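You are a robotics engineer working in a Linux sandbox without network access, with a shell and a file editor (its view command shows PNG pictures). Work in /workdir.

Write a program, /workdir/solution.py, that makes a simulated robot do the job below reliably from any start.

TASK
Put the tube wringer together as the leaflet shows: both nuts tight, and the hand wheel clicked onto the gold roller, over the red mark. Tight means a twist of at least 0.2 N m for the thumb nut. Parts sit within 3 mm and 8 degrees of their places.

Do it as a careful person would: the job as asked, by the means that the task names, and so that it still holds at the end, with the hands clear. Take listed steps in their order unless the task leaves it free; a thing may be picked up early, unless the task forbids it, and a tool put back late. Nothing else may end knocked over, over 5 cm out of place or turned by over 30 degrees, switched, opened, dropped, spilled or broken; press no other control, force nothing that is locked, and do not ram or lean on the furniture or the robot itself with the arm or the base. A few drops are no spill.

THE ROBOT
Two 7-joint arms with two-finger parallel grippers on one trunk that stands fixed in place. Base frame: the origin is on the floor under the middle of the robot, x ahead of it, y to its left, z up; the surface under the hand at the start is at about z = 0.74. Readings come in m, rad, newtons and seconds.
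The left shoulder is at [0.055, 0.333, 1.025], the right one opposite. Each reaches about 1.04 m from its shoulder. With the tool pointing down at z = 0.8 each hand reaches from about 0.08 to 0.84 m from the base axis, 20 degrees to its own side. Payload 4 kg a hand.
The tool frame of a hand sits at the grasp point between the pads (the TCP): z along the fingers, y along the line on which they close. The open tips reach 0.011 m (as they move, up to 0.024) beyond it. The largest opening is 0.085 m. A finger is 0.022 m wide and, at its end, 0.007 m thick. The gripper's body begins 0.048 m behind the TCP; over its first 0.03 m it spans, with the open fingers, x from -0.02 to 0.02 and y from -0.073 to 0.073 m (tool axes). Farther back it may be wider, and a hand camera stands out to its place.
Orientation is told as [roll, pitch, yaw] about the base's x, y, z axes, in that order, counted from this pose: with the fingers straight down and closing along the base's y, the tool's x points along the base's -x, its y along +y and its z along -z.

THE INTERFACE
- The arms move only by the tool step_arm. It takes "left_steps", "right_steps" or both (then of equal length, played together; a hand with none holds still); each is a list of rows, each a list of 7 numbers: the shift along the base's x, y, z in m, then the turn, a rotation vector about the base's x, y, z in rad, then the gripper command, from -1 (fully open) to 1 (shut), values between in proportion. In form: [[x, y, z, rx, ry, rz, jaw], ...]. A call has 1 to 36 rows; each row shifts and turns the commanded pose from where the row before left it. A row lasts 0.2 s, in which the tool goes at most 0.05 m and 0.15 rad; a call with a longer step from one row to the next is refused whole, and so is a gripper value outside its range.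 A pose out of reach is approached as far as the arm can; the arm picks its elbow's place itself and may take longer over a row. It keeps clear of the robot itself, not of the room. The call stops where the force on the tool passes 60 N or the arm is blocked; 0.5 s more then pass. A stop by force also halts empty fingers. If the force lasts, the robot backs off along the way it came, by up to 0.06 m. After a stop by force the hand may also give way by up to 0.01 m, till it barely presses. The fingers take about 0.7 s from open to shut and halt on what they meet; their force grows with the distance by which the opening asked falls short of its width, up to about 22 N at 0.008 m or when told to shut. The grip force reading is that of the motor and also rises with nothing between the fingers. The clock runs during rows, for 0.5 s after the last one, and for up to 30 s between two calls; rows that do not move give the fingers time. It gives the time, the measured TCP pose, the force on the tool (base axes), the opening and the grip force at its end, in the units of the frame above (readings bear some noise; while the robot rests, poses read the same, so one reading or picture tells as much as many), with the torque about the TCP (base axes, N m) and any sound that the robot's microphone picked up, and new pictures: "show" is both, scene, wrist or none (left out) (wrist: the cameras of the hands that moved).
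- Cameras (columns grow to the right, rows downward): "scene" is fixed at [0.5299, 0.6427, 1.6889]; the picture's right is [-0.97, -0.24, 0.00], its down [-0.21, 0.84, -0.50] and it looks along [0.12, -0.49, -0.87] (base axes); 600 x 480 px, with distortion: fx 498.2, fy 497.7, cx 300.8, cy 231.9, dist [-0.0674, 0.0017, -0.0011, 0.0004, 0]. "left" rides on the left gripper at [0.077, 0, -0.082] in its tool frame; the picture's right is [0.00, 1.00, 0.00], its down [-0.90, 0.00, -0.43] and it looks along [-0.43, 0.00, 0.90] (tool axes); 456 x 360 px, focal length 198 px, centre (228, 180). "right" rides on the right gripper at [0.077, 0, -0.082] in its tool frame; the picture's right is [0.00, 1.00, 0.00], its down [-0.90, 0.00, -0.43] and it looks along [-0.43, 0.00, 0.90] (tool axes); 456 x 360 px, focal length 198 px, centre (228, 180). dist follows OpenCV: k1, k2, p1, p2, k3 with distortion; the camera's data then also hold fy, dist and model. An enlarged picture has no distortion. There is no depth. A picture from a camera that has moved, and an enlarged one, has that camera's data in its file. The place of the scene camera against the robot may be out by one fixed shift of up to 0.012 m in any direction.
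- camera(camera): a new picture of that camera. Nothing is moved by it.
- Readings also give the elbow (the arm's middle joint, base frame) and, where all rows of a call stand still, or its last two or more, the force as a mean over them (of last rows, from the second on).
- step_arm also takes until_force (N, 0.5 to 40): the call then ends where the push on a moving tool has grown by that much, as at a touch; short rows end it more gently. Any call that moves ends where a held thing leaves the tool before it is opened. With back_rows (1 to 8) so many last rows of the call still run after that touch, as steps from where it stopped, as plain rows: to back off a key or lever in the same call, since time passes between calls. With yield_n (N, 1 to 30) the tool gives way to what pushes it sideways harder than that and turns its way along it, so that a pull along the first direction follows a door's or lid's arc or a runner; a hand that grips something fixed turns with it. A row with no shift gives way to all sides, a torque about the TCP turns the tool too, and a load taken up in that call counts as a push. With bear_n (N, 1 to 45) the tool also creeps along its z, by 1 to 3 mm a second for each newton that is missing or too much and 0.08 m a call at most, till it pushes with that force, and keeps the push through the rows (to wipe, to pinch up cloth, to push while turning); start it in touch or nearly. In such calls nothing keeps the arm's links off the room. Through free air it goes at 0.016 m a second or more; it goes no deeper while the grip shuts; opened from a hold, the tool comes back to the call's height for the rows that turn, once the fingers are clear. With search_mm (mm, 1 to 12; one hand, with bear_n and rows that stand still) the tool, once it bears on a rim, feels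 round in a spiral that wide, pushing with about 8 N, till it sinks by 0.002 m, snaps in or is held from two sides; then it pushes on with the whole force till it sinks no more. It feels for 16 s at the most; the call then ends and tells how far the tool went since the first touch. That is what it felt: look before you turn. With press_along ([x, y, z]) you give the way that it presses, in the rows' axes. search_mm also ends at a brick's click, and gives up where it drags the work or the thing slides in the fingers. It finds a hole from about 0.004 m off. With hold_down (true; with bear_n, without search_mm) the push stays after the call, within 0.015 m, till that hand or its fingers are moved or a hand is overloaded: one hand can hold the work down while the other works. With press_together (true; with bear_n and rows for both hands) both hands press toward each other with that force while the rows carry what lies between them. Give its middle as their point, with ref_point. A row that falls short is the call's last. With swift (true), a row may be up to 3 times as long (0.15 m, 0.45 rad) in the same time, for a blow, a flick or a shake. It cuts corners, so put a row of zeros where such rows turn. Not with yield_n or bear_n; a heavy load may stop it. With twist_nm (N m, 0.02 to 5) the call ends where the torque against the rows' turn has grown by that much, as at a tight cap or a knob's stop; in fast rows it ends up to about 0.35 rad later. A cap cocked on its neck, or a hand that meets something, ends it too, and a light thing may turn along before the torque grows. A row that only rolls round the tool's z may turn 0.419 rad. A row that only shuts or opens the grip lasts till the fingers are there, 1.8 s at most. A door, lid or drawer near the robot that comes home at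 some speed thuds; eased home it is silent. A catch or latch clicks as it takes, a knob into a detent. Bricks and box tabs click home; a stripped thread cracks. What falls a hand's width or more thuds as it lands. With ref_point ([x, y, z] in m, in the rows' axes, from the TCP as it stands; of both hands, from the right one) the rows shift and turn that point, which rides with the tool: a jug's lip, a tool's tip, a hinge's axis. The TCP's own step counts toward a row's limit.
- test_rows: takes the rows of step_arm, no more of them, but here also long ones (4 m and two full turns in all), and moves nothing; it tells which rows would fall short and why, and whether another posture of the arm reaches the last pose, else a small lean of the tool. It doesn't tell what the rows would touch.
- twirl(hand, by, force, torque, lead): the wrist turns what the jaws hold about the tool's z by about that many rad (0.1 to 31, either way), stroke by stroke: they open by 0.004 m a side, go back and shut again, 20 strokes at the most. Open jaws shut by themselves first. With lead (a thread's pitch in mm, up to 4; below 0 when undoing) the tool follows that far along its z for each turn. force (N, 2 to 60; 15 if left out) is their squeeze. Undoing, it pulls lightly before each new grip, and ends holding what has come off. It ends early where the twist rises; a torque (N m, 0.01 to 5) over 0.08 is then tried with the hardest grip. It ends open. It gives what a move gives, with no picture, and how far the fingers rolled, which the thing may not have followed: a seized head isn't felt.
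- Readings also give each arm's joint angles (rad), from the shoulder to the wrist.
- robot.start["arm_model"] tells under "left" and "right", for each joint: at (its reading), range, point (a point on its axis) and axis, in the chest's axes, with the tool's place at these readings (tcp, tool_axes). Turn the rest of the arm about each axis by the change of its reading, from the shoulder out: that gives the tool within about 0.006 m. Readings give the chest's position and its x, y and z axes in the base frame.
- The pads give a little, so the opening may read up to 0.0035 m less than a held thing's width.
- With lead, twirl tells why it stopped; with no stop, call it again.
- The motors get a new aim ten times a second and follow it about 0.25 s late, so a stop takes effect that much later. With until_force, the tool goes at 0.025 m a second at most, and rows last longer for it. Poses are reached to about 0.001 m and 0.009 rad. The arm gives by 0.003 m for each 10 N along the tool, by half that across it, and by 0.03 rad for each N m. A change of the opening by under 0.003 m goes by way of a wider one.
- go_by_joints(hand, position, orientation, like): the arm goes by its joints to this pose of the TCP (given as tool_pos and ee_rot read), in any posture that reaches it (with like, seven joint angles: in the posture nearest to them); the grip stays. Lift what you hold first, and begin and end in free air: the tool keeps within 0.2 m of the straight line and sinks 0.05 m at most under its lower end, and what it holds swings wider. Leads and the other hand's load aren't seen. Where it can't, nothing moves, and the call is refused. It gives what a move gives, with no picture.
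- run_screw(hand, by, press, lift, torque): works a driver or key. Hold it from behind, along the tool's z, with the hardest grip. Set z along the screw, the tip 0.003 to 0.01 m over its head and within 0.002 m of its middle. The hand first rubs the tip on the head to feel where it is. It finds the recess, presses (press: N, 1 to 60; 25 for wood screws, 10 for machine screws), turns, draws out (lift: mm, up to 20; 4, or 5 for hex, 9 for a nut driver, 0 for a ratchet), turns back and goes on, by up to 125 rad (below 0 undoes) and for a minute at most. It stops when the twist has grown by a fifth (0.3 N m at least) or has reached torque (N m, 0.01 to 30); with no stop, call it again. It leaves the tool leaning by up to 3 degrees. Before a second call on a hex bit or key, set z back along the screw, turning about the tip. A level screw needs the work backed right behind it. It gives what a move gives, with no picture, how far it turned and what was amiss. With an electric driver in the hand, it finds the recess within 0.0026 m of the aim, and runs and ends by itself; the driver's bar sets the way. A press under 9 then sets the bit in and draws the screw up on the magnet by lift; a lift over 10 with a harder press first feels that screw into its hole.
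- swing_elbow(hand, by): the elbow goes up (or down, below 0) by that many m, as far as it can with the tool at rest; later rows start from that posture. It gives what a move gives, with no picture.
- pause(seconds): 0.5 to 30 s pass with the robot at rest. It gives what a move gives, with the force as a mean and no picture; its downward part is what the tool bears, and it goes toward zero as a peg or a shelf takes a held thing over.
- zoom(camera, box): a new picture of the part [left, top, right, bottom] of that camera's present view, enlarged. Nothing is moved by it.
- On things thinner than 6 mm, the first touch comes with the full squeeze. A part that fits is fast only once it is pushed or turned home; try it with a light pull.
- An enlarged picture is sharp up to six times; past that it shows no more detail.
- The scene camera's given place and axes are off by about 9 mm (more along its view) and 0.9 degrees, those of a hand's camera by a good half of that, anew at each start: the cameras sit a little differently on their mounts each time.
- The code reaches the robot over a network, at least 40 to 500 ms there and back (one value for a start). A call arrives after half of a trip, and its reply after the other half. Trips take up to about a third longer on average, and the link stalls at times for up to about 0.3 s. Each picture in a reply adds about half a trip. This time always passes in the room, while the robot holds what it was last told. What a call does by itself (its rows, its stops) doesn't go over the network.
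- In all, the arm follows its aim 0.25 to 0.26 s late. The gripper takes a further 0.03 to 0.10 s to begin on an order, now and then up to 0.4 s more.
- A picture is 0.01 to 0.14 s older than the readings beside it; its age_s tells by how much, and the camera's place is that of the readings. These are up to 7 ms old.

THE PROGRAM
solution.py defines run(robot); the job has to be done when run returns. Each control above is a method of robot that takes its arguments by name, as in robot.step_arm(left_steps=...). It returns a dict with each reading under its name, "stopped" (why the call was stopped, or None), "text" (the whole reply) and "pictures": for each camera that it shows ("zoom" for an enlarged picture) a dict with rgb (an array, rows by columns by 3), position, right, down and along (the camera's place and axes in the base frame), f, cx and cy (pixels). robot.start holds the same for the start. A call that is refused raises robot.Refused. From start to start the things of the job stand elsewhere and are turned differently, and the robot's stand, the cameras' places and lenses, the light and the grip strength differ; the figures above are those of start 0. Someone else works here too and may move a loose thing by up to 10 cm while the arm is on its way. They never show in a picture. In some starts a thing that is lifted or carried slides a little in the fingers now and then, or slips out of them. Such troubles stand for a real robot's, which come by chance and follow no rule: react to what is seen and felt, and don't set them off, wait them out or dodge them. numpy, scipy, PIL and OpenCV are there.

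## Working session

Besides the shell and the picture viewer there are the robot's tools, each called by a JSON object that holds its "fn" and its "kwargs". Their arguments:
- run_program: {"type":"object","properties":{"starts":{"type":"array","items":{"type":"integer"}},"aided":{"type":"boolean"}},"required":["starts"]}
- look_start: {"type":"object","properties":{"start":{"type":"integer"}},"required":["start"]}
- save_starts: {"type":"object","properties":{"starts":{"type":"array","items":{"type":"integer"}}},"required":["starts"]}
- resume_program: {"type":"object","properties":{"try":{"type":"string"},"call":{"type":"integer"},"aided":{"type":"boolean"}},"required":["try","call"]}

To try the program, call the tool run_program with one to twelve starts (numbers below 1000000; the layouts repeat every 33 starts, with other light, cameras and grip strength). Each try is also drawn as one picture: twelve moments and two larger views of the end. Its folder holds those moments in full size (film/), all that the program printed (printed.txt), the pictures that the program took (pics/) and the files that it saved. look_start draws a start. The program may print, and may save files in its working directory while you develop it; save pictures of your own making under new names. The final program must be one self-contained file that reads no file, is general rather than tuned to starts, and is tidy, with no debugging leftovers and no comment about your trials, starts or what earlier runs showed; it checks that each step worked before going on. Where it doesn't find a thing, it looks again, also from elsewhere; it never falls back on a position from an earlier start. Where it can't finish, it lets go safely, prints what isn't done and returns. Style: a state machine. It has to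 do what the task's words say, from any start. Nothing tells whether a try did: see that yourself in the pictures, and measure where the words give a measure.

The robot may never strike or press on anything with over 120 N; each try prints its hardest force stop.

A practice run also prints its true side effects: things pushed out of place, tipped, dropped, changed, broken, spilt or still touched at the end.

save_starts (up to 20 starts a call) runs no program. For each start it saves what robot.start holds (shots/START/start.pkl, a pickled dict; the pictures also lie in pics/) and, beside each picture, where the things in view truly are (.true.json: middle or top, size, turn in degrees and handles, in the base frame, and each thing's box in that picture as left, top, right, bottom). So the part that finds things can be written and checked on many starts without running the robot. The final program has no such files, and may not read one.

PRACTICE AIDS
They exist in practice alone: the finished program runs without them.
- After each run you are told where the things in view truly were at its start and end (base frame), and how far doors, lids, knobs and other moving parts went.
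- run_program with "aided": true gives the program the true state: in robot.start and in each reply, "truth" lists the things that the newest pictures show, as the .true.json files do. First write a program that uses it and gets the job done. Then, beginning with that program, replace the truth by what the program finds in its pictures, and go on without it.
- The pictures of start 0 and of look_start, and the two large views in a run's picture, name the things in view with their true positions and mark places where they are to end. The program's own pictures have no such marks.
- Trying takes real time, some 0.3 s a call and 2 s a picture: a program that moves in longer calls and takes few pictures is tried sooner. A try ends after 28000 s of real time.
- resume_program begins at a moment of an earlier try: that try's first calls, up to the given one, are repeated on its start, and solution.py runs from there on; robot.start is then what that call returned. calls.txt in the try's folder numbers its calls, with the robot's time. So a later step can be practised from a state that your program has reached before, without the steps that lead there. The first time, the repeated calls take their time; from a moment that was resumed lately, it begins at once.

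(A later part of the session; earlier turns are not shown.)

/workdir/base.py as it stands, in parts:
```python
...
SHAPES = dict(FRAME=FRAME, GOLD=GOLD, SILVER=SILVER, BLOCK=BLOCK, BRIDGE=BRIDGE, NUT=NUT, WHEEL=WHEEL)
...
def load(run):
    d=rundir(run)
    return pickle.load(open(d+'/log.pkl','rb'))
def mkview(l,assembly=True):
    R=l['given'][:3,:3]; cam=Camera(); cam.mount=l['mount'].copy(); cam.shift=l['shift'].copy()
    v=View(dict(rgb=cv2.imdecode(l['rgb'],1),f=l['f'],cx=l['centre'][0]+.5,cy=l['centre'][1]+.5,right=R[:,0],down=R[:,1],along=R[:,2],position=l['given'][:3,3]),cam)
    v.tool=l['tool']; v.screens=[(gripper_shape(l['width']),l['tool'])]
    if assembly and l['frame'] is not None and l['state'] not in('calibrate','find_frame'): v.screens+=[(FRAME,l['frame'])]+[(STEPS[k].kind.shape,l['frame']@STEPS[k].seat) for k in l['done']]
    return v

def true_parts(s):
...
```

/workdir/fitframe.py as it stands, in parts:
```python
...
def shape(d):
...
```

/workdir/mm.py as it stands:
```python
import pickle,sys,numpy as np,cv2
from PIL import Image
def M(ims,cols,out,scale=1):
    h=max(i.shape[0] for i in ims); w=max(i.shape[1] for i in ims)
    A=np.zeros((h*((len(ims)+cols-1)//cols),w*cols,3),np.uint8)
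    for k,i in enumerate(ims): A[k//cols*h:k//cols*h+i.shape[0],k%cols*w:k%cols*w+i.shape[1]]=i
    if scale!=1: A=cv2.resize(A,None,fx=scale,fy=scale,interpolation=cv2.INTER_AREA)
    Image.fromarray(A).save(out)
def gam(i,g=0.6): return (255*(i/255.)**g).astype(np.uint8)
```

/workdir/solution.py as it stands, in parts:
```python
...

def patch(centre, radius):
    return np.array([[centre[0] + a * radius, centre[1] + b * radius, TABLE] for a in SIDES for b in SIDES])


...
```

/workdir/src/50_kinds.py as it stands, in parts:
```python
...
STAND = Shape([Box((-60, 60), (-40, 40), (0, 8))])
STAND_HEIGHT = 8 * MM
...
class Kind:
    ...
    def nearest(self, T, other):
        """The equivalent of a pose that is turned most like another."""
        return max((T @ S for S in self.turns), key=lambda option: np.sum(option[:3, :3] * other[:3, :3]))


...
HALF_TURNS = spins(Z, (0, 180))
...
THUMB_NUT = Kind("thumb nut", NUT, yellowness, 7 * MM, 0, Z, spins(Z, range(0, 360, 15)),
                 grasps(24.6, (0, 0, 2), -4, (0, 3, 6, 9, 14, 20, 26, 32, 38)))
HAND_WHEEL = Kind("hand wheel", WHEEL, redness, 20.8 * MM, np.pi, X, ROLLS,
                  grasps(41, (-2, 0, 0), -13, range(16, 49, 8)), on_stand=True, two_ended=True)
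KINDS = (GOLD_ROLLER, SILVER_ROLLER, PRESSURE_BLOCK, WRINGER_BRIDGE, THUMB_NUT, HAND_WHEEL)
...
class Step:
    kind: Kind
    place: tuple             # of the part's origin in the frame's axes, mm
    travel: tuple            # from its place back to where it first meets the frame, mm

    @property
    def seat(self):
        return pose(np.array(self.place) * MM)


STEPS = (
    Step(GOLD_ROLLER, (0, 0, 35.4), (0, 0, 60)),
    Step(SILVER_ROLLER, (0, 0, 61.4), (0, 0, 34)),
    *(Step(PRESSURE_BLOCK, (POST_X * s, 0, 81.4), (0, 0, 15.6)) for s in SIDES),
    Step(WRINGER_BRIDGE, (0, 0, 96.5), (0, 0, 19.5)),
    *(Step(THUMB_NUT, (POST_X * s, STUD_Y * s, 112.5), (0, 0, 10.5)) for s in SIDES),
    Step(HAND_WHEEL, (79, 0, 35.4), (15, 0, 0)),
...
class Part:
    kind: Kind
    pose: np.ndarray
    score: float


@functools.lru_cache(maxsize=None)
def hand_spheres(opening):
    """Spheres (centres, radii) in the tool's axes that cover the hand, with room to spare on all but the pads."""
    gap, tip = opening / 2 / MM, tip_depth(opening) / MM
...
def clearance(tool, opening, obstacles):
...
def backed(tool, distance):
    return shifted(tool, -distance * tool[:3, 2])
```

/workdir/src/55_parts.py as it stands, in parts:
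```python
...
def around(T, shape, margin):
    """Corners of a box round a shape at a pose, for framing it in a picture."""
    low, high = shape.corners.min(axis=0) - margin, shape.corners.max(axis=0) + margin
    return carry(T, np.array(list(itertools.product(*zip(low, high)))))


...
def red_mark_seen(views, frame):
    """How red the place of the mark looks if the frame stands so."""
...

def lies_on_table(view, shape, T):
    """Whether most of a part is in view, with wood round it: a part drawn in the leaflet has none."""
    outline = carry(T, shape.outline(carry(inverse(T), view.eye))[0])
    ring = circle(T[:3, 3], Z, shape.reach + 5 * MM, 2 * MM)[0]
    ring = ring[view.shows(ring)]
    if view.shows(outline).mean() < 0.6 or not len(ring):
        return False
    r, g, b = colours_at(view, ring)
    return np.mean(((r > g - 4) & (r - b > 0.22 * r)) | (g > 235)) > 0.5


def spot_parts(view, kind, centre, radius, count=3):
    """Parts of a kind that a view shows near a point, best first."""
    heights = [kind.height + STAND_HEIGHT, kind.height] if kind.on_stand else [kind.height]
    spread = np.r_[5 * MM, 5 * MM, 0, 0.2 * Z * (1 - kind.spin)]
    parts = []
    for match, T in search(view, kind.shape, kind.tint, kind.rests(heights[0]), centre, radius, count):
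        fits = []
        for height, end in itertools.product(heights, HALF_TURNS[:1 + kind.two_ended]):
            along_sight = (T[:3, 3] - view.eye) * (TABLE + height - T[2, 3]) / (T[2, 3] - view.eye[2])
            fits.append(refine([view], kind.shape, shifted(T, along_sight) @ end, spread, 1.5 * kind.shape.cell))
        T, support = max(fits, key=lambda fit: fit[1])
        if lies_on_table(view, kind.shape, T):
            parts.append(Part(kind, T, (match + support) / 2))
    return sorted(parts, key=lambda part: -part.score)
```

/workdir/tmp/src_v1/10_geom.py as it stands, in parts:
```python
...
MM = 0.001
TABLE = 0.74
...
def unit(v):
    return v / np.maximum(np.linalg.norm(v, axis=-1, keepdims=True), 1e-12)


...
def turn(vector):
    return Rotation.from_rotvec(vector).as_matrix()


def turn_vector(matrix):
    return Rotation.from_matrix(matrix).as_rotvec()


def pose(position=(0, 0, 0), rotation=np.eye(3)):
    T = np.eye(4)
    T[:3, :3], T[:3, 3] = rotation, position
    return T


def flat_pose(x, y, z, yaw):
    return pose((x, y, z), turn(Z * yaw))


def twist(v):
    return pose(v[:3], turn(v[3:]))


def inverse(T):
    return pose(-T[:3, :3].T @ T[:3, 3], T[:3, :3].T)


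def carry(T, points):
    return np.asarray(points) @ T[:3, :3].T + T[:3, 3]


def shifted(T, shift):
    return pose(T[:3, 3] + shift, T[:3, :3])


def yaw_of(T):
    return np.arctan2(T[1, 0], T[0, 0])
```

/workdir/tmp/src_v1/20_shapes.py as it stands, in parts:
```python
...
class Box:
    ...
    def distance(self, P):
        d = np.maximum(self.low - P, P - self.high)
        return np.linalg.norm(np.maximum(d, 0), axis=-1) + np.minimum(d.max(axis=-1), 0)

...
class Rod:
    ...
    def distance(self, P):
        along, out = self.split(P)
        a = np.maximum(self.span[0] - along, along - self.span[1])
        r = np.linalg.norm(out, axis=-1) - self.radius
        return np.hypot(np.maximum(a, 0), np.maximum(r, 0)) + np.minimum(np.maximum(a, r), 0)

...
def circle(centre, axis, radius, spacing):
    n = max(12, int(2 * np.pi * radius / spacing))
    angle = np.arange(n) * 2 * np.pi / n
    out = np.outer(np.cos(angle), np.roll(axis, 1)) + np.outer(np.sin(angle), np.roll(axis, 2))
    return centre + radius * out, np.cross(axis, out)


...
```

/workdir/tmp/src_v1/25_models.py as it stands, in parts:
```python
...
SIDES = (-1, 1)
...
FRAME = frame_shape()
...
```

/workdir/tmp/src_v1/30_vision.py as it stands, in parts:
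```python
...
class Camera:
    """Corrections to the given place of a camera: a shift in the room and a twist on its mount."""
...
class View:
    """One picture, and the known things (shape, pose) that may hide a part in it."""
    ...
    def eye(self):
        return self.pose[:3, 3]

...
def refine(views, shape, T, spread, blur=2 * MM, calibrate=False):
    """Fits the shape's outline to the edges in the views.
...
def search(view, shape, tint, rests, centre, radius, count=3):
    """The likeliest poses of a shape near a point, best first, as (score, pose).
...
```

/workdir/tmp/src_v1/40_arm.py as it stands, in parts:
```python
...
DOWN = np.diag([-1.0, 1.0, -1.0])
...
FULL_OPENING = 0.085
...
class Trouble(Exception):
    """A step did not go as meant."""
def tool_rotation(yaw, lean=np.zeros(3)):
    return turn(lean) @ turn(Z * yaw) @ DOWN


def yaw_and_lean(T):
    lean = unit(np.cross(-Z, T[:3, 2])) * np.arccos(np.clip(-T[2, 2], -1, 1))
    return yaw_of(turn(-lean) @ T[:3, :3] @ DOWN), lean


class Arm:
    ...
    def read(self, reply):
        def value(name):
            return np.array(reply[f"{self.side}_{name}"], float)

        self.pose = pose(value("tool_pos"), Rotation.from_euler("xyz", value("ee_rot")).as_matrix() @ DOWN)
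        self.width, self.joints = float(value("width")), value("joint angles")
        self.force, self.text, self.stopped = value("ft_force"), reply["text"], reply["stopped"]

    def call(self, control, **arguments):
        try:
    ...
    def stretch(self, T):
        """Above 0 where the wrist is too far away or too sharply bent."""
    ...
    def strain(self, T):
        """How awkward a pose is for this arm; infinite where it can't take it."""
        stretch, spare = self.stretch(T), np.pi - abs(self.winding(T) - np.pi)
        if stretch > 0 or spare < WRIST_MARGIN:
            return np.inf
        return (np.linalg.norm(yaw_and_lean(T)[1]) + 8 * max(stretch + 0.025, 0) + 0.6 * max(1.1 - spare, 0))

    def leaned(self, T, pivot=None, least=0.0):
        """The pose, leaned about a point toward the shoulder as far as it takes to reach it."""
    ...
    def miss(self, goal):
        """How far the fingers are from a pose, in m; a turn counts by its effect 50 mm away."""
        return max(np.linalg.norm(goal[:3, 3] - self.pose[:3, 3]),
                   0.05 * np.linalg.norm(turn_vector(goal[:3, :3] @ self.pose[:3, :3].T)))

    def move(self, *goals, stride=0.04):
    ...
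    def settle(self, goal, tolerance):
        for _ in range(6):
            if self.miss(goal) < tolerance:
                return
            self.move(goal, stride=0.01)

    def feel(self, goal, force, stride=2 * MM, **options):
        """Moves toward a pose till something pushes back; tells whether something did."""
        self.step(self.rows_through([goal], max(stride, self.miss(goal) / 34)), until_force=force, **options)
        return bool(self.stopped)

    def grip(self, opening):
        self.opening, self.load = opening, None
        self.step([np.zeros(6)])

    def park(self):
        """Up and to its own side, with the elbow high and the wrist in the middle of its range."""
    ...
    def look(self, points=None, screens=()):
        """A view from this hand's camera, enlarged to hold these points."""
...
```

View /workdir/tmp/a.png

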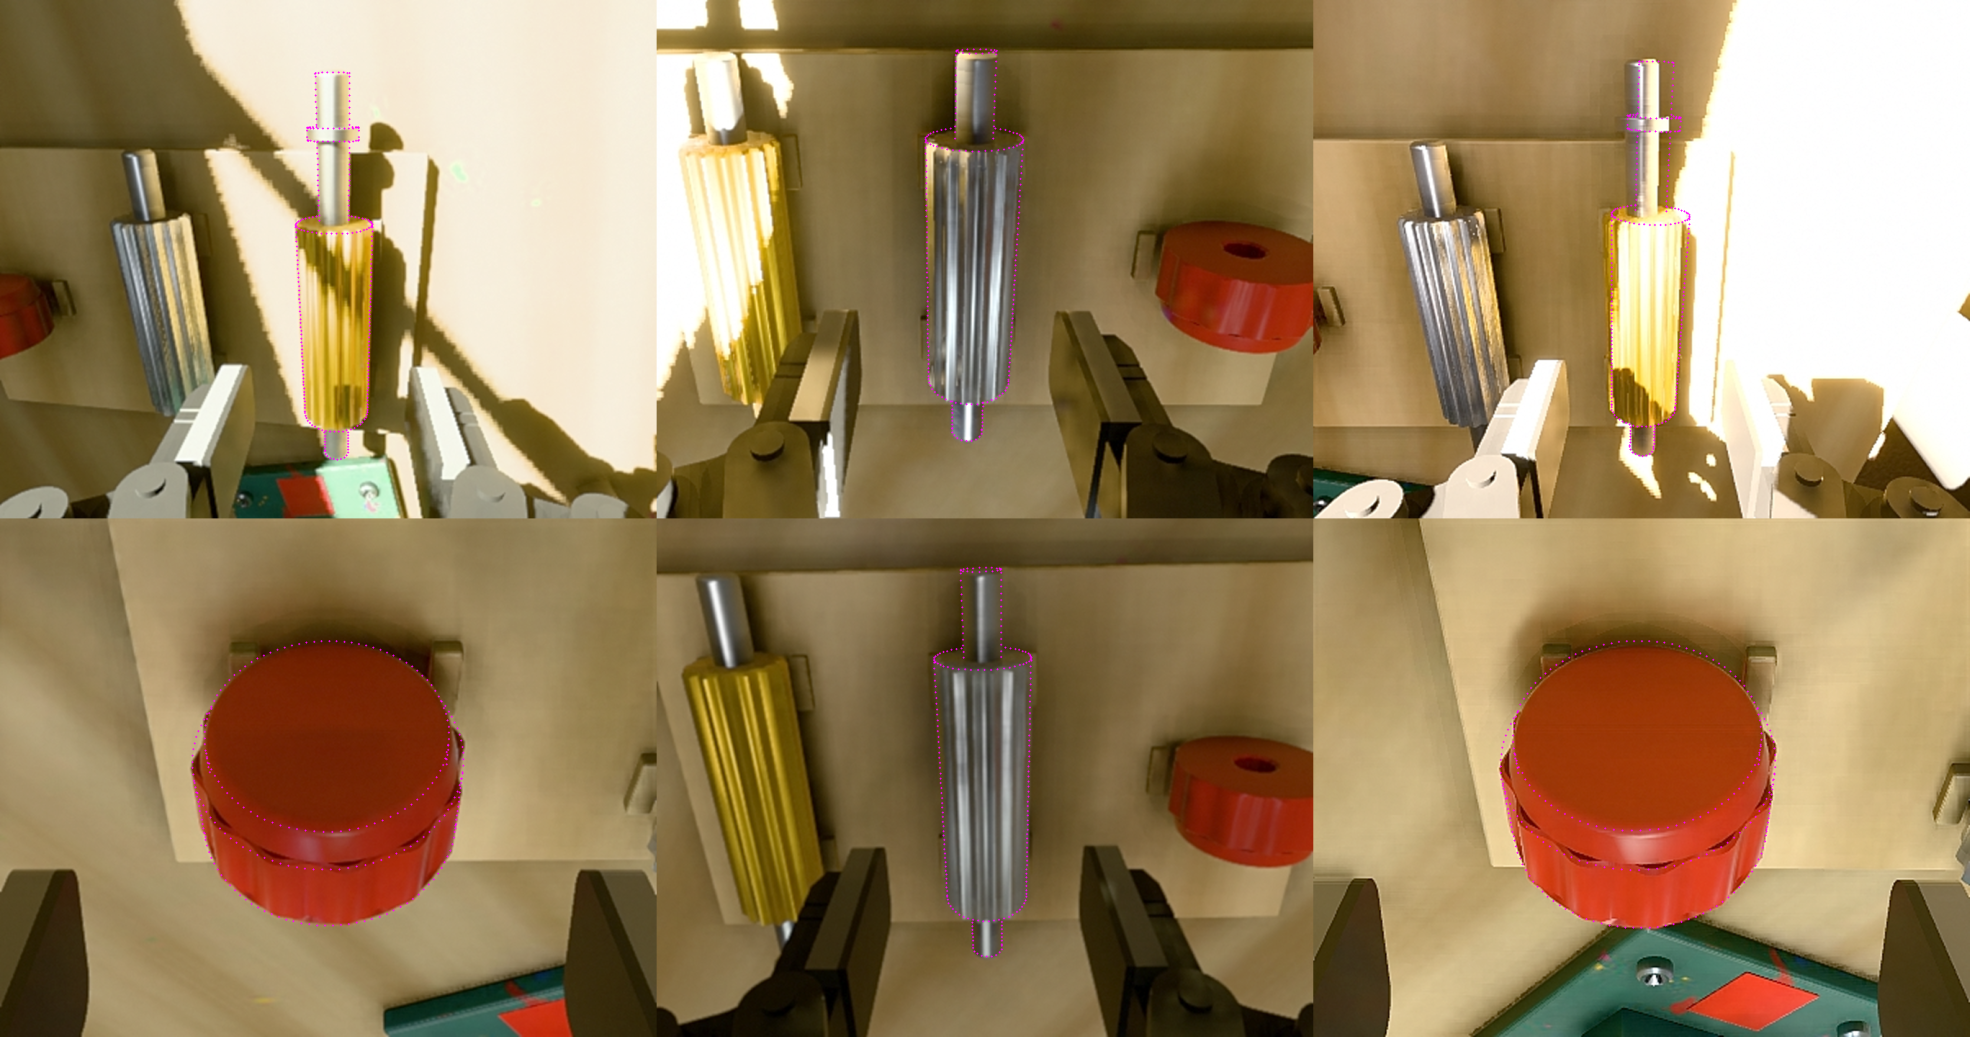

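```bash
cd /workdir && sed -i 's/| (g > 235))/| (g > 200))/' src/55_parts.py && cat > t9.py <<'E'
from base import *
import sys
rng=np.random.default_rng(0)
for run,s in [('8',1)]+[(f'9:{s}',s) for s in (0,2,3,5,6,8,10,12,13,16)]:
    L=load(run); P=true_parts(s); o=[]
    for vi,l in enumerate(L):
        if l['state']!='approach': continue
        v=mkview(l); name,T0,T1,_=l['fits'][0]; kind=next(k for k in KINDS if k.shape is SHAPES[name])
        if not kind.on_stand: continue
        v.screens=v.screens[:2]
        p=min((p for p in P if p.kind is kind),key=lambda p:np.linalg.norm(p.pose[:3,3]-T1[:3,3]))
        spread = np.r_[5 * MM, 5 * MM, 0, 0,0,0.2]
        r=[]
        for h in (kind.height+STAND_HEIGHT,kind.height):
            for end in HALF_TURNS[:1+kind.two_ended]:
                T=shifted(p.pose,(p.pose[:3,3]-v.eye)*(TABLE+h-p.pose[2,3])/(p.pose[2,3]-v.eye[2]))@end
                ss=[refine([v],kind.shape,T@twist(np.r_[rng.normal(0,.0012,2),0,0,0,rng.normal(0,.03)]),spread,1.5*kind.shape.cell)[1] for _ in range(5)]
                r.append(f"{max(ss):.2f}({min(ss):.2f})")
        o.append(name[0]+' '+' '.join(r))
    print(s,' | '.join(o))
E
time python3 t9.py
```

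```text
1 G 0.70(0.70) 0.60(0.60) 0.51(0.50) 0.48(0.44) | S 0.58(0.58) 0.52(0.52) | W 0.70(0.70) 0.41(0.41) 0.56(0.56) 0.39(0.38)
0 G 0.69(0.69) 0.55(0.55) 0.54(0.42) 0.48(0.45) | S 0.66(0.66) 0.60(0.60) | W 0.71(0.70) 0.43(0.43) 0.57(0.57) 0.39(0.38)
2 G 0.69(0.69) 0.61(0.61) 0.43(0.42) 0.41(0.41) | S 0.53(0.53) 0.52(0.47) | W 0.58(0.57) 0.49(0.49) 0.28(0.26) 0.31(0.26)
3 G 0.74(0.47) 0.60(0.59) 0.53(0.48) 0.45(0.42) | S 0.65(0.64) 0.55(0.49) | W 0.77(0.77) 0.40(0.40) 0.64(0.64) 0.42(0.42)
5 G 0.71(0.71) 0.56(0.50) 0.42(0.42) 0.36(0.36) | S 0.66(0.66) 0.43(0.43) | W 0.76(0.76) 0.57(0.46) 0.65(0.65) 0.56(0.45)
6 G 0.73(0.73) 0.59(0.48) 0.58(0.48) 0.54(0.53) | S 0.70(0.70) 0.59(0.58) | W 0.66(0.66) 0.40(0.40) 0.54(0.54) 0.42(0.42)
8 G 0.80(0.80) 0.63(0.62) 0.53(0.45) 0.48(0.46) | S 0.69(0.69) 0.53(0.52) | W 0.55(0.55) 0.47(0.46) 0.35(0.33) 0.35(0.27)
10 G 0.72(0.72) 0.58(0.58) 0.52(0.44) 0.44(0.44) | S 0.64(0.64) 0.64(0.64) | W 0.53(0.53) 0.42(0.41) 0.27(0.21) 0.32(0.24)
12 G 0.69(0.69) 0.60(0.60) 0.54(0.53) 0.52(0.51) | S 0.66(0.66) 0.60(0.60) | W 0.65(0.65) 0.40(0.40) 0.54(0.54) 0.54(0.23)
13 G 0.74(0.55) 0.51(0.40) 0.51(0.44) 0.44(0.39) | S 0.63(0.63) 0.55(0.54) | W 0.53(0.53) 0.47(0.47) 0.28(0.28) 0.34(0.30)
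16 G 0.70(0.70) 0.56(0.56) 0.57(0.57) 0.47(0.44) | S 0.60(0.60) 0.57(0.57) | W 0.61(0.61) 0.36(0.36) 0.54(0.54) 0.39(0.21)
real	1m7.323s
user	1m3.986s
sys	0m0.584s
```

```bash
cd /workdir && python3 - <<'E'
p='src/55_parts.py'; s=open(p).read()
s=s.replace('''def spot_parts(view, kind, centre, radius, count=3):
    """Parts of a kind that a view shows near a point, best first."""
''','''def spot_parts(views, kind, centre, radius):
    """Parts of a kind that the first view shows near a point, fitted to all views, best first."""
    view = views[0]
''').replace("centre, radius, count):","centre, radius):").replace("fits.append(refine([view], kind.shape","fits.append(refine(views, kind.shape")
open(p,'w').write(s)
p='src/50_kinds.py'; s=open(p).read()
s=s.replace('''    travel: tuple            # from its place back to where it first meets the frame, mm
''','''    travel: tuple            # from its place back to where it first meets the frame, mm
    short: float = 0         # how far from its place it stops when merely pushed, mm
''').replace("(0, 0, 10.5)) for s in SIDES)","(0, 0, 10.5), 6.6) for s in SIDES)")
open(p,'w').write(s)
E
cat > src/60_job.py <<'E'


# ---------------------------------------------------------------- the job

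CARRY_HEIGHT = TABLE + 0.135
APPROACH = 0.045
SPARE_OPENING = 0.018
RELEASE_OPENING = 0.008
LEAFLET_FOOT, LEAFLET_HEIGHT = 0.16, 0.28
SURVEY_POINTS = ((0.25, -0.09), (0.25, 0.1), (0, 0.12), (0, -0.12), (-0.25, -0.11), (-0.25, 0.12))
LEAST_SCORE = 0.52
NUT_TORQUE, THREAD_PITCH = 0.33, 1.0
MOST_TROUBLES = 16


@dataclass
class Grasp:
    cost: float
    arm: Arm
    width: float
    tool: np.ndarray         # in the part's axes


class Job:
    """Each state does one thing, checks it, and returns the next state."""

    def __init__(self, robot):
        self.robot = robot
        self.arms = [Arm(robot, side) for side in ("left", "right")]
        self.arm = None          # the arm that is out over the table
        self.frame = None
        self.done = []           # steps
        self.loose = []          # parts on the table
        self.mistaken = []       # parts that were not there on a closer look
        self.stands = []
        self.surveys = 0
        self.part = None         # the part in work
        self.grasp = None
        self.in_hand = None      # its pose in the tool's axes
        self.spot = None         # where it is to be set down, to be gripped anew
        self.seat = None         # where it is to be fitted
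        self.troubles = 0

    def run(self):
        state = self.start
        while state:
            try:
                state = state()
            except Trouble as trouble:
                print(f"Trouble: {trouble}")
                self.troubles += 1
                state = self.recover if self.troubles < MOST_TROUBLES else self.give_up

    @property
    def step(self):
        return next((step for step in STEPS if step not in self.done), None)

    # ------------------------------------------------------------ what stands where

    def frame_for(self, arm):
        return self.frame if arm.frame is None else arm.frame

    def assembly(self, arm):
        frame = self.frame_for(arm)
        return [] if frame is None else [(FRAME, frame)] + [(step.kind.shape, frame @ step.seat) for step in self.done]

    def obstacles(self, arm, without=None):
        return (self.assembly(arm) + [(STAND, T) for T in self.stands]
                + [(part.kind.shape, part.pose) for part in self.loose if part is not without])

    def facing(self):
        """The frame's pose with its y pointing away from the robot."""
        return self.frame if self.frame[:2, 1] @ self.frame[:2, 3] > 0 else self.frame @ HALF_TURNS[1]

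    def crowding(self, tool):
        """How far the hand reaches into the space behind the frame, where the leaflet leans."""
        centres, radii = hand_spheres(FULL_OPENING)
        _, y, z = carry(inverse(self.facing()) @ tool, centres).T
        depth = np.minimum(0.87 * (y - LEAFLET_FOOT) - 0.5 * z, LEAFLET_HEIGHT - z) + radii
        return max(depth[radii > 0.02].max(), 0)

    # ------------------------------------------------------------ getting about

    def use(self, arm):
        if self.arm not in (arm, None):
            self.arm.park()
        self.arm = arm
        if self.frame is not None and arm.frame is None:
            self.calibrate()

    def lifted(self, T):
        """The pose raised till the hand and what it holds clear everything on the table."""
        points = np.array([[0, 0, 0.026], [0.11, 0, -0.065]])
        if self.arm.load is not None:
            points = np.vstack([points, carry(self.in_hand, self.part.kind.shape.corners)])
        for _ in range(2):
            T = self.arm.leaned(shifted(T, Z * max(CARRY_HEIGHT - carry(T, points)[:, 2].min(), 0)))
        return T

    def travel(self, goal):
        """Up, across and down."""
        arm = self.arm
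        arm.move(*([goal] if arm.miss(goal) < 0.012 else [self.lifted(arm.pose), self.lifted(goal), goal]))

    def viewpoint(self, arm, target, distance, yaw):
        """A pose for viewing a target, leaned back till it is clear of things, as (cost, pose)."""
        for lean in np.arange(0, 0.8, 0.1):
            T = arm.viewpoint(target, distance, yaw, lean)
            if self.frame is None or (clearance(T, FULL_OPENING, self.obstacles(arm)) > 0.01 and not self.crowding(T)):
                return arm.strain(T), T
        return np.inf, None

    def look_over(self, target, distance, radius, yaw):
        """A view of the table round a point, with whichever hand gets there more easily."""
        options = [(*self.viewpoint(arm, target, distance, yaw), arm) for arm in self.arms]
        cost, T, arm = min(options, key=lambda option: option[0] + 0.5 * (option[2] is not self.arm))
        if cost == np.inf:
            return None
        self.use(arm)
        arm.opening = FULL_OPENING
        self.travel(T)
        return arm.look(circle(target, Z, radius, 1)[0], self.assembly(arm))

    # ------------------------------------------------------------ finding the frame and the parts

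    def start(self):
        for arm in self.arms:
            arm.park()
        return self.find_frame

    def frame_guesses(self):
        """Where the frame may stand: as the scene camera shows it, then as the hands see it from high up."""
        for picture in self.robot.start["pictures"]["scene"], self.robot.camera(camera="scene")["pictures"]["scene"]:
            scene = View(picture, Camera())
            middle = scene.eye + scene.pose[:3, 2] * (TABLE - scene.eye[2]) / scene.pose[2, 2]
            yield from spot_frames(scene, middle, 0.45)
        for target in np.array([(0.55, 0, TABLE), (0.5, -0.4, TABLE), (0.5, 0.4, TABLE)]):
            view = self.look_over(target, 0.48, 0.45, np.pi)
            yield from spot_frames(view, target, 0.4) if view else ()

    def find_frame(self):
        for guess in self.frame_guesses():
            view = self.look_over(np.r_[guess[:2, 3], TABLE], 0.4, 0.15, np.pi)
            for T in spot_frames(view, guess[:3, 3], 0.08) if view else ():
                ends = [flat_pose(*T[:2, 3], TABLE, yaw_of(T) + half) for half in (0, np.pi)]
                self.frame = max(ends, key=lambda end: red_mark_seen([view], end))
                self.calibrate()
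                return self.survey
        raise Trouble("the frame was not found")

    def calibrate(self):
        """Views of the frame from several sides give both its pose and the camera's place on the hand."""
        arm, views = self.arm, []
        arm.opening = FULL_OPENING
        middle = self.frame[:3, 3] + 0.045 * Z
        rounds = ((1.1, 0.05), (2.5, -0.05), (3.8, 0.05), (5.2, -0.05))
        for winding, aside in rounds if arm.winding(arm.pose) < np.pi else rounds[::-1]:
            yaw = np.arctan2(*(middle - arm.shoulder)[1::-1]) + winding
            cost, T = self.viewpoint(arm, middle + aside * tool_rotation(yaw)[:, 1], 0.22, yaw)
            if cost < np.inf:
                self.travel(T)
                views.append(arm.look(around(self.frame, FRAME, 0), self.assembly(arm)[1:]))
        if len(views) < 2:
            raise Trouble(f"the {arm.side} hand gets no view of the frame")
        frame, support = refine(views, FRAME, self.frame, (0.01, 0.01, 0, 0, 0, 0.05), 7 * MM, calibrate=True)
        if support < 0.5:
            arm.camera.mount = np.zeros(6)
            raise Trouble("the views of the frame don't agree")
        self.frame = arm.frame = max((frame, frame @ HALF_TURNS[1]), key=lambda end: red_mark_seen(views, end))

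    def wanted(self, kind):
        return sum(step.kind is kind and step not in self.done for step in STEPS)

    def survey(self):
        """Looks over the table round the frame, each time from elsewhere, and notes all loose parts."""
        sighted, facing = [], self.facing()
        spread, turned = ((1, 0), (1.1, 0.5), (1.3, -0.5))[self.surveys % 3]
        self.surveys += 1
        for x, y in SURVEY_POINTS[::1 if self.arm.side == "right" else -1]:
            target = carry(facing, (x * spread, y, 0))
            view = self.look_over(target, 0.38, 0.16, yaw_of(facing) - np.pi / 2 + turned)
            for kind in filter(self.wanted, KINDS if view else ()):
                sighted += spot_parts([view], kind, target, 0.2)
        self.note(sighted)
        return self.choose

    def note(self, sighted):
        """Keeps the likeliest of the sighted parts, as many of each kind as are still wanted."""
        for part, other in itertools.product(sighted, self.mistaken):
            part.score -= 0.12 * (part.kind is other.kind and part.gap_to(other) < 0.005)
        self.loose, self.stands = [], []
        for part in sorted(sighted, key=lambda part: -part.score):
            free = (FRAME.distance(carry(inverse(self.frame), part.pose[:3, 3])) > 0.01
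                    and all(part.gap_to(other) > 0.006 for other in self.loose))
            missing = sum(other.kind is part.kind for other in self.loose) < self.wanted(part.kind)
            if free and missing and part.score > LEAST_SCORE:
                self.loose.append(part)
                if part.pose[2, 3] > TABLE + part.kind.height + STAND_HEIGHT / 2:
                    self.stands.append(flat_pose(*part.pose[:2, 3], TABLE, yaw_of(part.pose)))

    # ------------------------------------------------------------ planning

    def pose_cost(self, arm, tool, opening, rise, obstacles):
        """The cost of working at a pose and of leaving it by this shift."""
        cost = max(arm.strain(tool), arm.strain(shifted(tool, rise)), arm.strain(backed(tool, APPROACH)))
        if cost == np.inf:
            return cost
        gap = min(clearance(T, opening, obstacles) for T in (tool, backed(tool, APPROACH / 2), backed(tool, APPROACH)))
        return cost + 60 * max(0.004 - gap, 0) + 15 * self.crowding(tool) if gap > 0.0005 else np.inf

    def best_turn(self, arm, kind, T, tool, opening, rise, obstacles):
        """Of the part's equivalent poses, the cheapest one to hold with this grasp, as (cost, pose)."""
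        best = (np.inf, None)
        for option in sorted((T @ S for S in kind.turns), key=lambda option: arm.strain(option @ tool)):
            if arm.strain(option @ tool) >= best[0]:
                break
            cost = self.pose_cost(arm, option @ tool, opening, rise, obstacles)
            if cost < best[0]:
                best = (cost, option)
        return best

    def plan_pick(self, arm, part, width, tool):
        return self.best_turn(arm, part.kind, part.pose, tool, width + SPARE_OPENING, 0.02 * Z,
                              self.obstacles(arm, part))

    def plan_place(self, arm, part, width, tool, spot):
        frame = self.frame_for(arm)
        goal = frame @ self.step.seat if spot is None else spot
        rise = frame[:3, :3] @ self.step.travel * MM + 0.006 * Z if spot is None else 0.02 * Z
        return self.best_turn(arm, part.kind, goal, tool, width + RELEASE_OPENING, rise, self.obstacles(arm, part))

    def plan(self, part, spot=None):
        """The best grasp with which one arm takes the part to its place, or to a spot on the table."""
        best = Grasp(np.inf, None, 0, None)
        for arm, (width, tool) in itertools.product(self.arms, part.kind.grasps):
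            lean = np.linalg.norm(yaw_and_lean(tool)[1])
            cost = 0.2 * (arm is not self.arm) + 0.3 * (arm.frame is None) + 5 * width
            if part.kind is THUMB_NUT and spot is None:
                cost += 10 * lean if lean < 0.17 else np.inf
            if cost + 2 * lean < best.cost:
                cost += self.plan_place(arm, part, width, tool, spot)[0]
            if cost + lean < best.cost:
                cost += self.plan_pick(arm, part, width, tool)[0]
                best = min(best, Grasp(cost, arm, width, tool), key=lambda grasp: grasp.cost)
        return best

    def free_spots(self, part):
        """Clear places on the table near the frame, as poses of the part."""
        others = self.obstacles(self.arm, part)
        spots = []
        for x, y in itertools.product(np.arange(-0.2, 0.21, 0.05), (-0.15, -0.11, 0, 0.1)):
            point = carry(self.frame, (x, y, part.kind.height))
            gap = min(shape.distance(carry(inverse(T), point)) for shape, T in others) - part.kind.shape.reach
            ease = min(arm.stretch(pose(point + 0.06 * Z, DOWN)) for arm in self.arms)
            if gap > 0.025 and ease < -0.02:
                spots.append((np.linalg.norm(point - part.pose[:3, 3]) - 3 * min(gap, 0.06), point))
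        return [pose(point, self.frame[:3, :3]) for _, point in sorted(spots, key=lambda spot: spot[0])]

    def choose(self):
        """Takes the next step of the leaflet and decides how its part gets there."""
        if self.step is None:
            return self.finish
        parts = [part for part in self.loose if part.kind is self.step.kind]
        if not parts:
            raise Trouble(f"no {self.step.kind.name} was seen")
        self.grasp, self.part = min(((self.plan(part), part) for part in parts), key=lambda pair: pair[0].cost)
        self.spot = None
        if self.grasp.cost > 2.0:
            self.plan_relay()
        if self.grasp.cost == np.inf:
            raise Trouble(f"no way to take the {self.part.kind.name} to its place")
        self.use(self.grasp.arm)
        return self.approach

    def plan_relay(self):
        """Where a part can't go straight to its place, it is first set down where it can be gripped better."""
        part, lying, direct = self.part, self.part.pose, self.grasp.cost
        for spot in self.free_spots(part)[:8]:
            part.pose = spot
            onward = self.plan(part).cost
            part.pose = lying
            grasp = self.plan(part, spot) if onward < direct - 0.5 else None
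            if grasp and grasp.cost < np.inf:
                self.grasp, self.spot = grasp, spot
                return

    # ------------------------------------------------------------ picking

    def approach(self):
        """Looks at the part from one side, then from close over it, to make sure where it lies now."""
        arm, part, grasp = self.arm, self.part, self.grasp
        kind = part.kind
        meant = self.plan_pick(arm, part, grasp.width, grasp.tool)[1]
        if meant is None:
            raise Trouble(f"no room to grip the {kind.name}")
        arm.opening = grasp.width + SPARE_OPENING
        over, views = backed(meant @ grasp.tool, APPROACH), []
        aside = min((self.lifted(shifted(over, 0.08 * s * over[:3, 1])) for s in SIDES),
                    key=lambda T: arm.strain(T) + 15 * self.crowding(T) + 0.5 * arm.miss(T))
        for T in aside, over:
            self.travel(T)
            views.insert(0, arm.look(around(meant, kind.shape, 0.018), self.assembly(arm)))
        seen = spot_parts(views, kind, meant[:3, 3], 0.025)
        if not seen or seen[0].score < LEAST_SCORE:
            self.mistaken.append(part)
            raise Trouble(f"the {kind.name} is not where it was seen")
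        part.pose, found = seen[0].pose, kind.nearest(seen[0].pose, meant)
        if arm.miss(backed(found @ grasp.tool, APPROACH)) > 0.01:
            return self.choose
        part.pose = found
        return self.pick

    def pick(self):
        arm, part, grasp = self.arm, self.part, self.grasp
        tool = part.pose @ grasp.tool
        arm.move(backed(tool, APPROACH - 0.005), backed(tool, 0.028), stride=0.015)
        if arm.feel(tool, 8, stride=5 * MM):
            raise Trouble(f"the fingers met something on the way to the {part.kind.name}")
        arm.settle(tool, 0.9 * MM)
        arm.grip(0)
        if not -4.5 * MM < arm.width - grasp.width < 2 * MM:
            raise Trouble(f"the fingers missed the {part.kind.name}")
        arm.load = grasp.width
        self.in_hand = centred(inverse(arm.pose) @ part.pose, grasp.tool)
        self.loose.remove(part)
        arm.move(shifted(arm.pose, 0.02 * Z), stride=0.01)
        return self.carry_over if self.spot is None else self.set_down

    def check_hold(self):
        """Measures how the part sits in the fingers; it may have slid since it was gripped."""
        arm, kind = self.arm, self.part.kind
        view = arm.look(around(arm.pose @ self.in_hand, kind.shape, 0.008))
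        axes = self.in_hand[:3, :3].T ** 2

        def fit(shift, pitch, blur):
            spread = np.r_[axes @ [shift, 0.3 * MM, shift / 2], axes @ [0.01, pitch, 0.01] * (1 - kind.spin)]
            return refine([view], kind.shape, view.tool @ self.in_hand, spread, blur)

        firm, slid = fit(0.8 * MM, 0.015, 1.5 * MM), fit(4 * MM, 0.15, 4 * MM)
        self.in_hand = inverse(view.tool) @ (slid if slid[1] > firm[1] + 0.08 else firm)[0]

    def set_down(self):
        arm, part = self.arm, self.part
        goal = self.plan_place(arm, part, self.grasp.width, inverse(self.in_hand), self.spot)[1]
        if goal is None:
            raise Trouble(f"no room to set the {part.kind.name} down")
        self.travel(shifted(goal, 0.015 * Z) @ inverse(self.in_hand))
        self.check_hold()
        arm.feel(shifted(goal, -0.006 * Z) @ inverse(self.in_hand), 3)
        part.pose = goal
        self.let_go()
        self.loose.append(part)
        return self.choose

    def let_go(self):
        self.arm.grip(self.grasp.width + RELEASE_OPENING)
        self.arm.move(backed(self.arm.pose, APPROACH), stride=0.015)

    # ------------------------------------------------------------ fitting

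    @property
    def out(self):
        """The direction in which the part would leave its place."""
        return unit(self.arm.frame[:3, :3] @ self.step.travel)

    @property
    def mouth(self):
        return np.linalg.norm(self.step.travel) * MM

    def tool_at(self, distance):
        """The tool's pose that holds the part this far out of its place."""
        return shifted(self.seat, self.out * distance) @ inverse(self.in_hand)

    def distance_out(self):
        return (self.arm.pose @ self.in_hand - self.seat)[:3, 3] @ self.out

    def is_in(self):
        return self.distance_out() < (self.step.short + 1.8) * MM

    def carry_over(self):
        arm, step = self.arm, self.step
        self.seat = self.plan_place(arm, self.part, self.grasp.width, inverse(self.in_hand), None)[1]
        if self.seat is None:
            raise Trouble(f"no room to fit the {step.kind.name}")
        self.travel(self.tool_at(self.mouth + 0.008))
        return self.insert

    def insert(self):
        """Brings the part home by touch; where it catches, feels round for the opening."""
        arm, step = self.arm, self.step
        for attempt in range(4):
            self.check_hold()
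            arm.move(self.tool_at(self.mouth + 0.002), stride=0.01)
            arm.settle(self.tool_at(self.mouth + 0.002), 0.7 * MM)
            arm.feel(self.tool_at((step.short - 7) * MM), 8)
            if attempt and not self.is_in():
                arm.step([np.zeros(6)] * 3, bear_n=8, search_mm=2 + attempt, press_along=(-self.out).tolist())
            if self.is_in() or arm.heard:
                return self.tighten if step.kind is THUMB_NUT else self.click_on if step.kind is HAND_WHEEL else self.release
            arm.move(shifted(arm.pose, self.out * (self.mouth + 0.008 - self.distance_out())), stride=0.01)
        raise Trouble(f"the {step.kind.name} does not go in")

    def tighten(self):
        arm = self.arm
        arm.load = None
        for _ in range(7):
            arm.call("twirl", hand=arm.side, by=20, force=15, torque=NUT_TORQUE, lead=THREAD_PITCH)
            if "torque asked for" in arm.text:
                return self.release
        raise Trouble("the thumb nut does not come tight")

    def click_on(self):
        arm = self.arm
        arm.feel(self.tool_at(-0.015), 18)
        arm.feel(shifted(arm.pose, self.out * 0.008), 4)
        return self.release

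    def release(self):
        self.let_go()
        arm, step = self.arm, self.step
        view = arm.look(around(self.seat, step.kind.shape, 0.008), self.assembly(arm))
        refine([view], step.kind.shape, self.seat, np.r_[np.full(3, 2 * MM), 0.05 * (1 - step.kind.spin)], 1.5 * MM)
        self.done.append(step)
        return self.choose

    def recover(self):
        arm = self.arm
        if arm.load is not None:
            self.spot = self.free_spots(self.part)[0]
            return self.set_down
        arm.grip(max(arm.opening, arm.width + RELEASE_OPENING))
        arm.move(backed(arm.pose, 0.02), stride=0.01)
        return self.survey

    def give_up(self):
        return None

    def finish(self):
        self.arm.park()
        return None


def centred(in_hand, tool):
    """The part's pose in the tool's axes once the pads have squared it and pushed it to their middle."""
    meant = inverse(tool)
    pitch = turn_vector(in_hand[:3, :3] @ meant[:3, :3].T)[1]
    return pose((in_hand[0, 3], meant[1, 3], in_hand[2, 3]), turn(Y * pitch) @ meant[:3, :3])


def run(robot):
    Job(robot).run()
E
python3 - <<'E'
p='/workdir/src/55_parts.py'; s=open(p).read()
s=s.replace('''def lies_on_table(''','''def spot_frames(view, centre, radius):
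    """Poses at which a view shows the frame, best first."""
    rests = [flat_pose(0, 0, TABLE, yaw) for yaw in np.arange(0, np.pi, np.pi / 36)]
    fits = [refine([view], FRAME, T, (0.01, 0.01, 0.015, 0.015, 0.015, 0.1), 4 * MM)
            for _, T in search(view, FRAME, greenness, rests, centre, radius)]
    return [T for T, support in sorted(fits, key=lambda fit: -fit[1]) if support > 0.5]


def lies_on_table(''')
open(p,'w').write(s)
p='/workdir/src/50_kinds.py'; s=open(p).read()
s=s.replace('''    pose: np.ndarray
    score: float
''','''    pose: np.ndarray
    score: float

    def gap_to(self, other):
        """From this part's middle to the other's surface."""
        return other.kind.shape.distance(carry(inverse(other.pose), self.pose[:3, 3]))
''')
open(p,'w').write(s)
p='/workdir/src/40_arm.py'; s=open(p).read()
s=s.replace('''reply["text"], reply["stopped"]
''','''reply["text"], reply["stopped"]
        self.heard = "snap" in self.text or "click" in self.text
''')
open(p,'w').write(s)
E
cat > t10.py <<'E'
from base import *
for s in range(20):
    st=pickle.load(open(f'shots/{s}/start.pkl','rb')); scene=View(st['pictures']['scene'],Camera())
    middle = scene.eye + scene.pose[:3, 2] * (TABLE - scene.eye[2]) / scene.pose[2, 2]
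    rests = [flat_pose(0, 0, TABLE, yaw) for yaw in np.arange(0, np.pi, np.pi / 36)]
    f=search(scene, FRAME, greenness, rests, middle, 0.45)
    print(s,' | '.join(f"{m:.2f} {r[1]:.2f} {r[0][:2,3].round(2)}" for m,T in f for r in [refine([scene], FRAME, T, (0.01, 0.01, 0.015, 0.015, 0.015, 0.1), 4 * MM)]))
E
python3 t10.py
```

```text
0 0.67 0.76 [0.71 0.12] | 0.38 0.37 [ 0.96 -0.09] | 0.30 0.37 [ 0.63 -0.21]
1 0.72 0.81 [ 0.52 -0.03] | 0.49 0.34 [ 0.77 -0.04] | 0.48 0.49 [ 0.52 -0.15]
2 0.64 0.77 [0.62 0.01] | 0.44 0.40 [ 0.63 -0.09] | 0.38 0.39 [ 0.67 -0.54]
3 0.64 0.78 [ 0.52 -0.  ] | 0.45 0.44 [0.75 0.03] | 0.37 0.19 [0.3  0.49]
4 0.63 0.78 [0.56 0.02] | 0.46 0.40 [0.57 0.11] | 0.41 0.32 [ 0.86 -0.07]
5 0.69 0.77 [0.66 0.14] | 0.40 0.41 [ 0.88 -0.03] | 0.34 0.34 [1.15 0.14]
6 0.71 0.74 [0.57 0.04] | 0.45 0.38 [1.12 0.39] | 0.44 0.28 [0.57 0.1 ]
7 0.59 0.74 [ 0.61 -0.05] | 0.51 0.49 [0.79 0.67] | 0.45 0.37 [0.7  0.66]
8 0.82 0.80 [ 0.49 -0.53] | 0.45 0.37 [ 0.56 -0.47] | 0.43 0.36 [ 0.68 -0.69]
9 0.68 0.74 [0.68 0.02] | 0.46 0.35 [0.98 0.04] | 0.42 0.32 [0.68 0.1 ]
10 0.39 0.34 [ 0.83 -0.08] | 0.39 0.25 [ 0.37 -0.21] | 0.38 0.68 [ 0.58 -0.08]
11 0.70 0.80 [0.6  0.11] | 0.44 0.48 [1.18 0.26] | 0.37 0.30 [0.62 0.2 ]
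12 0.65 0.75 [ 0.61 -0.06] | 0.45 0.41 [0.61 0.04] | 0.45 0.38 [ 0.82 -0.27]
13 0.73 0.83 [0.43 0.06] | 0.53 0.47 [ 0.69 -0.04] | 0.39 0.29 [0.42 0.14]
14 0.70 0.77 [0.68 0.05] | 0.47 0.35 [ 0.9  -0.05] | 0.38 0.30 [0.8  0.31]
15 0.64 0.80 [ 0.64 -0.03] | 0.42 0.28 [ 0.93 -0.02] | 0.41 0.45 [0.59 0.62]
16 0.59 0.62 [ 0.68 -0.  ] | 0.51 0.34 [ 0.94 -0.07] | 0.41 0.20 [0.24 0.25]
17 0.69 0.77 [0.6  0.02] | 0.51 0.43 [0.38 0.31] | 0.49 0.33 [ 0.88 -0.07]
18 0.69 0.78 [ 0.64 -0.07] | 0.46 0.49 [ 0.64 -0.17] | 0.42 0.31 [ 0.85 -0.29]
19 0.78 0.78 [ 0.66 -0.03] | 0.49 0.42 [1.21 0.36] | 0.45 0.42 [0.65 0.04]
```

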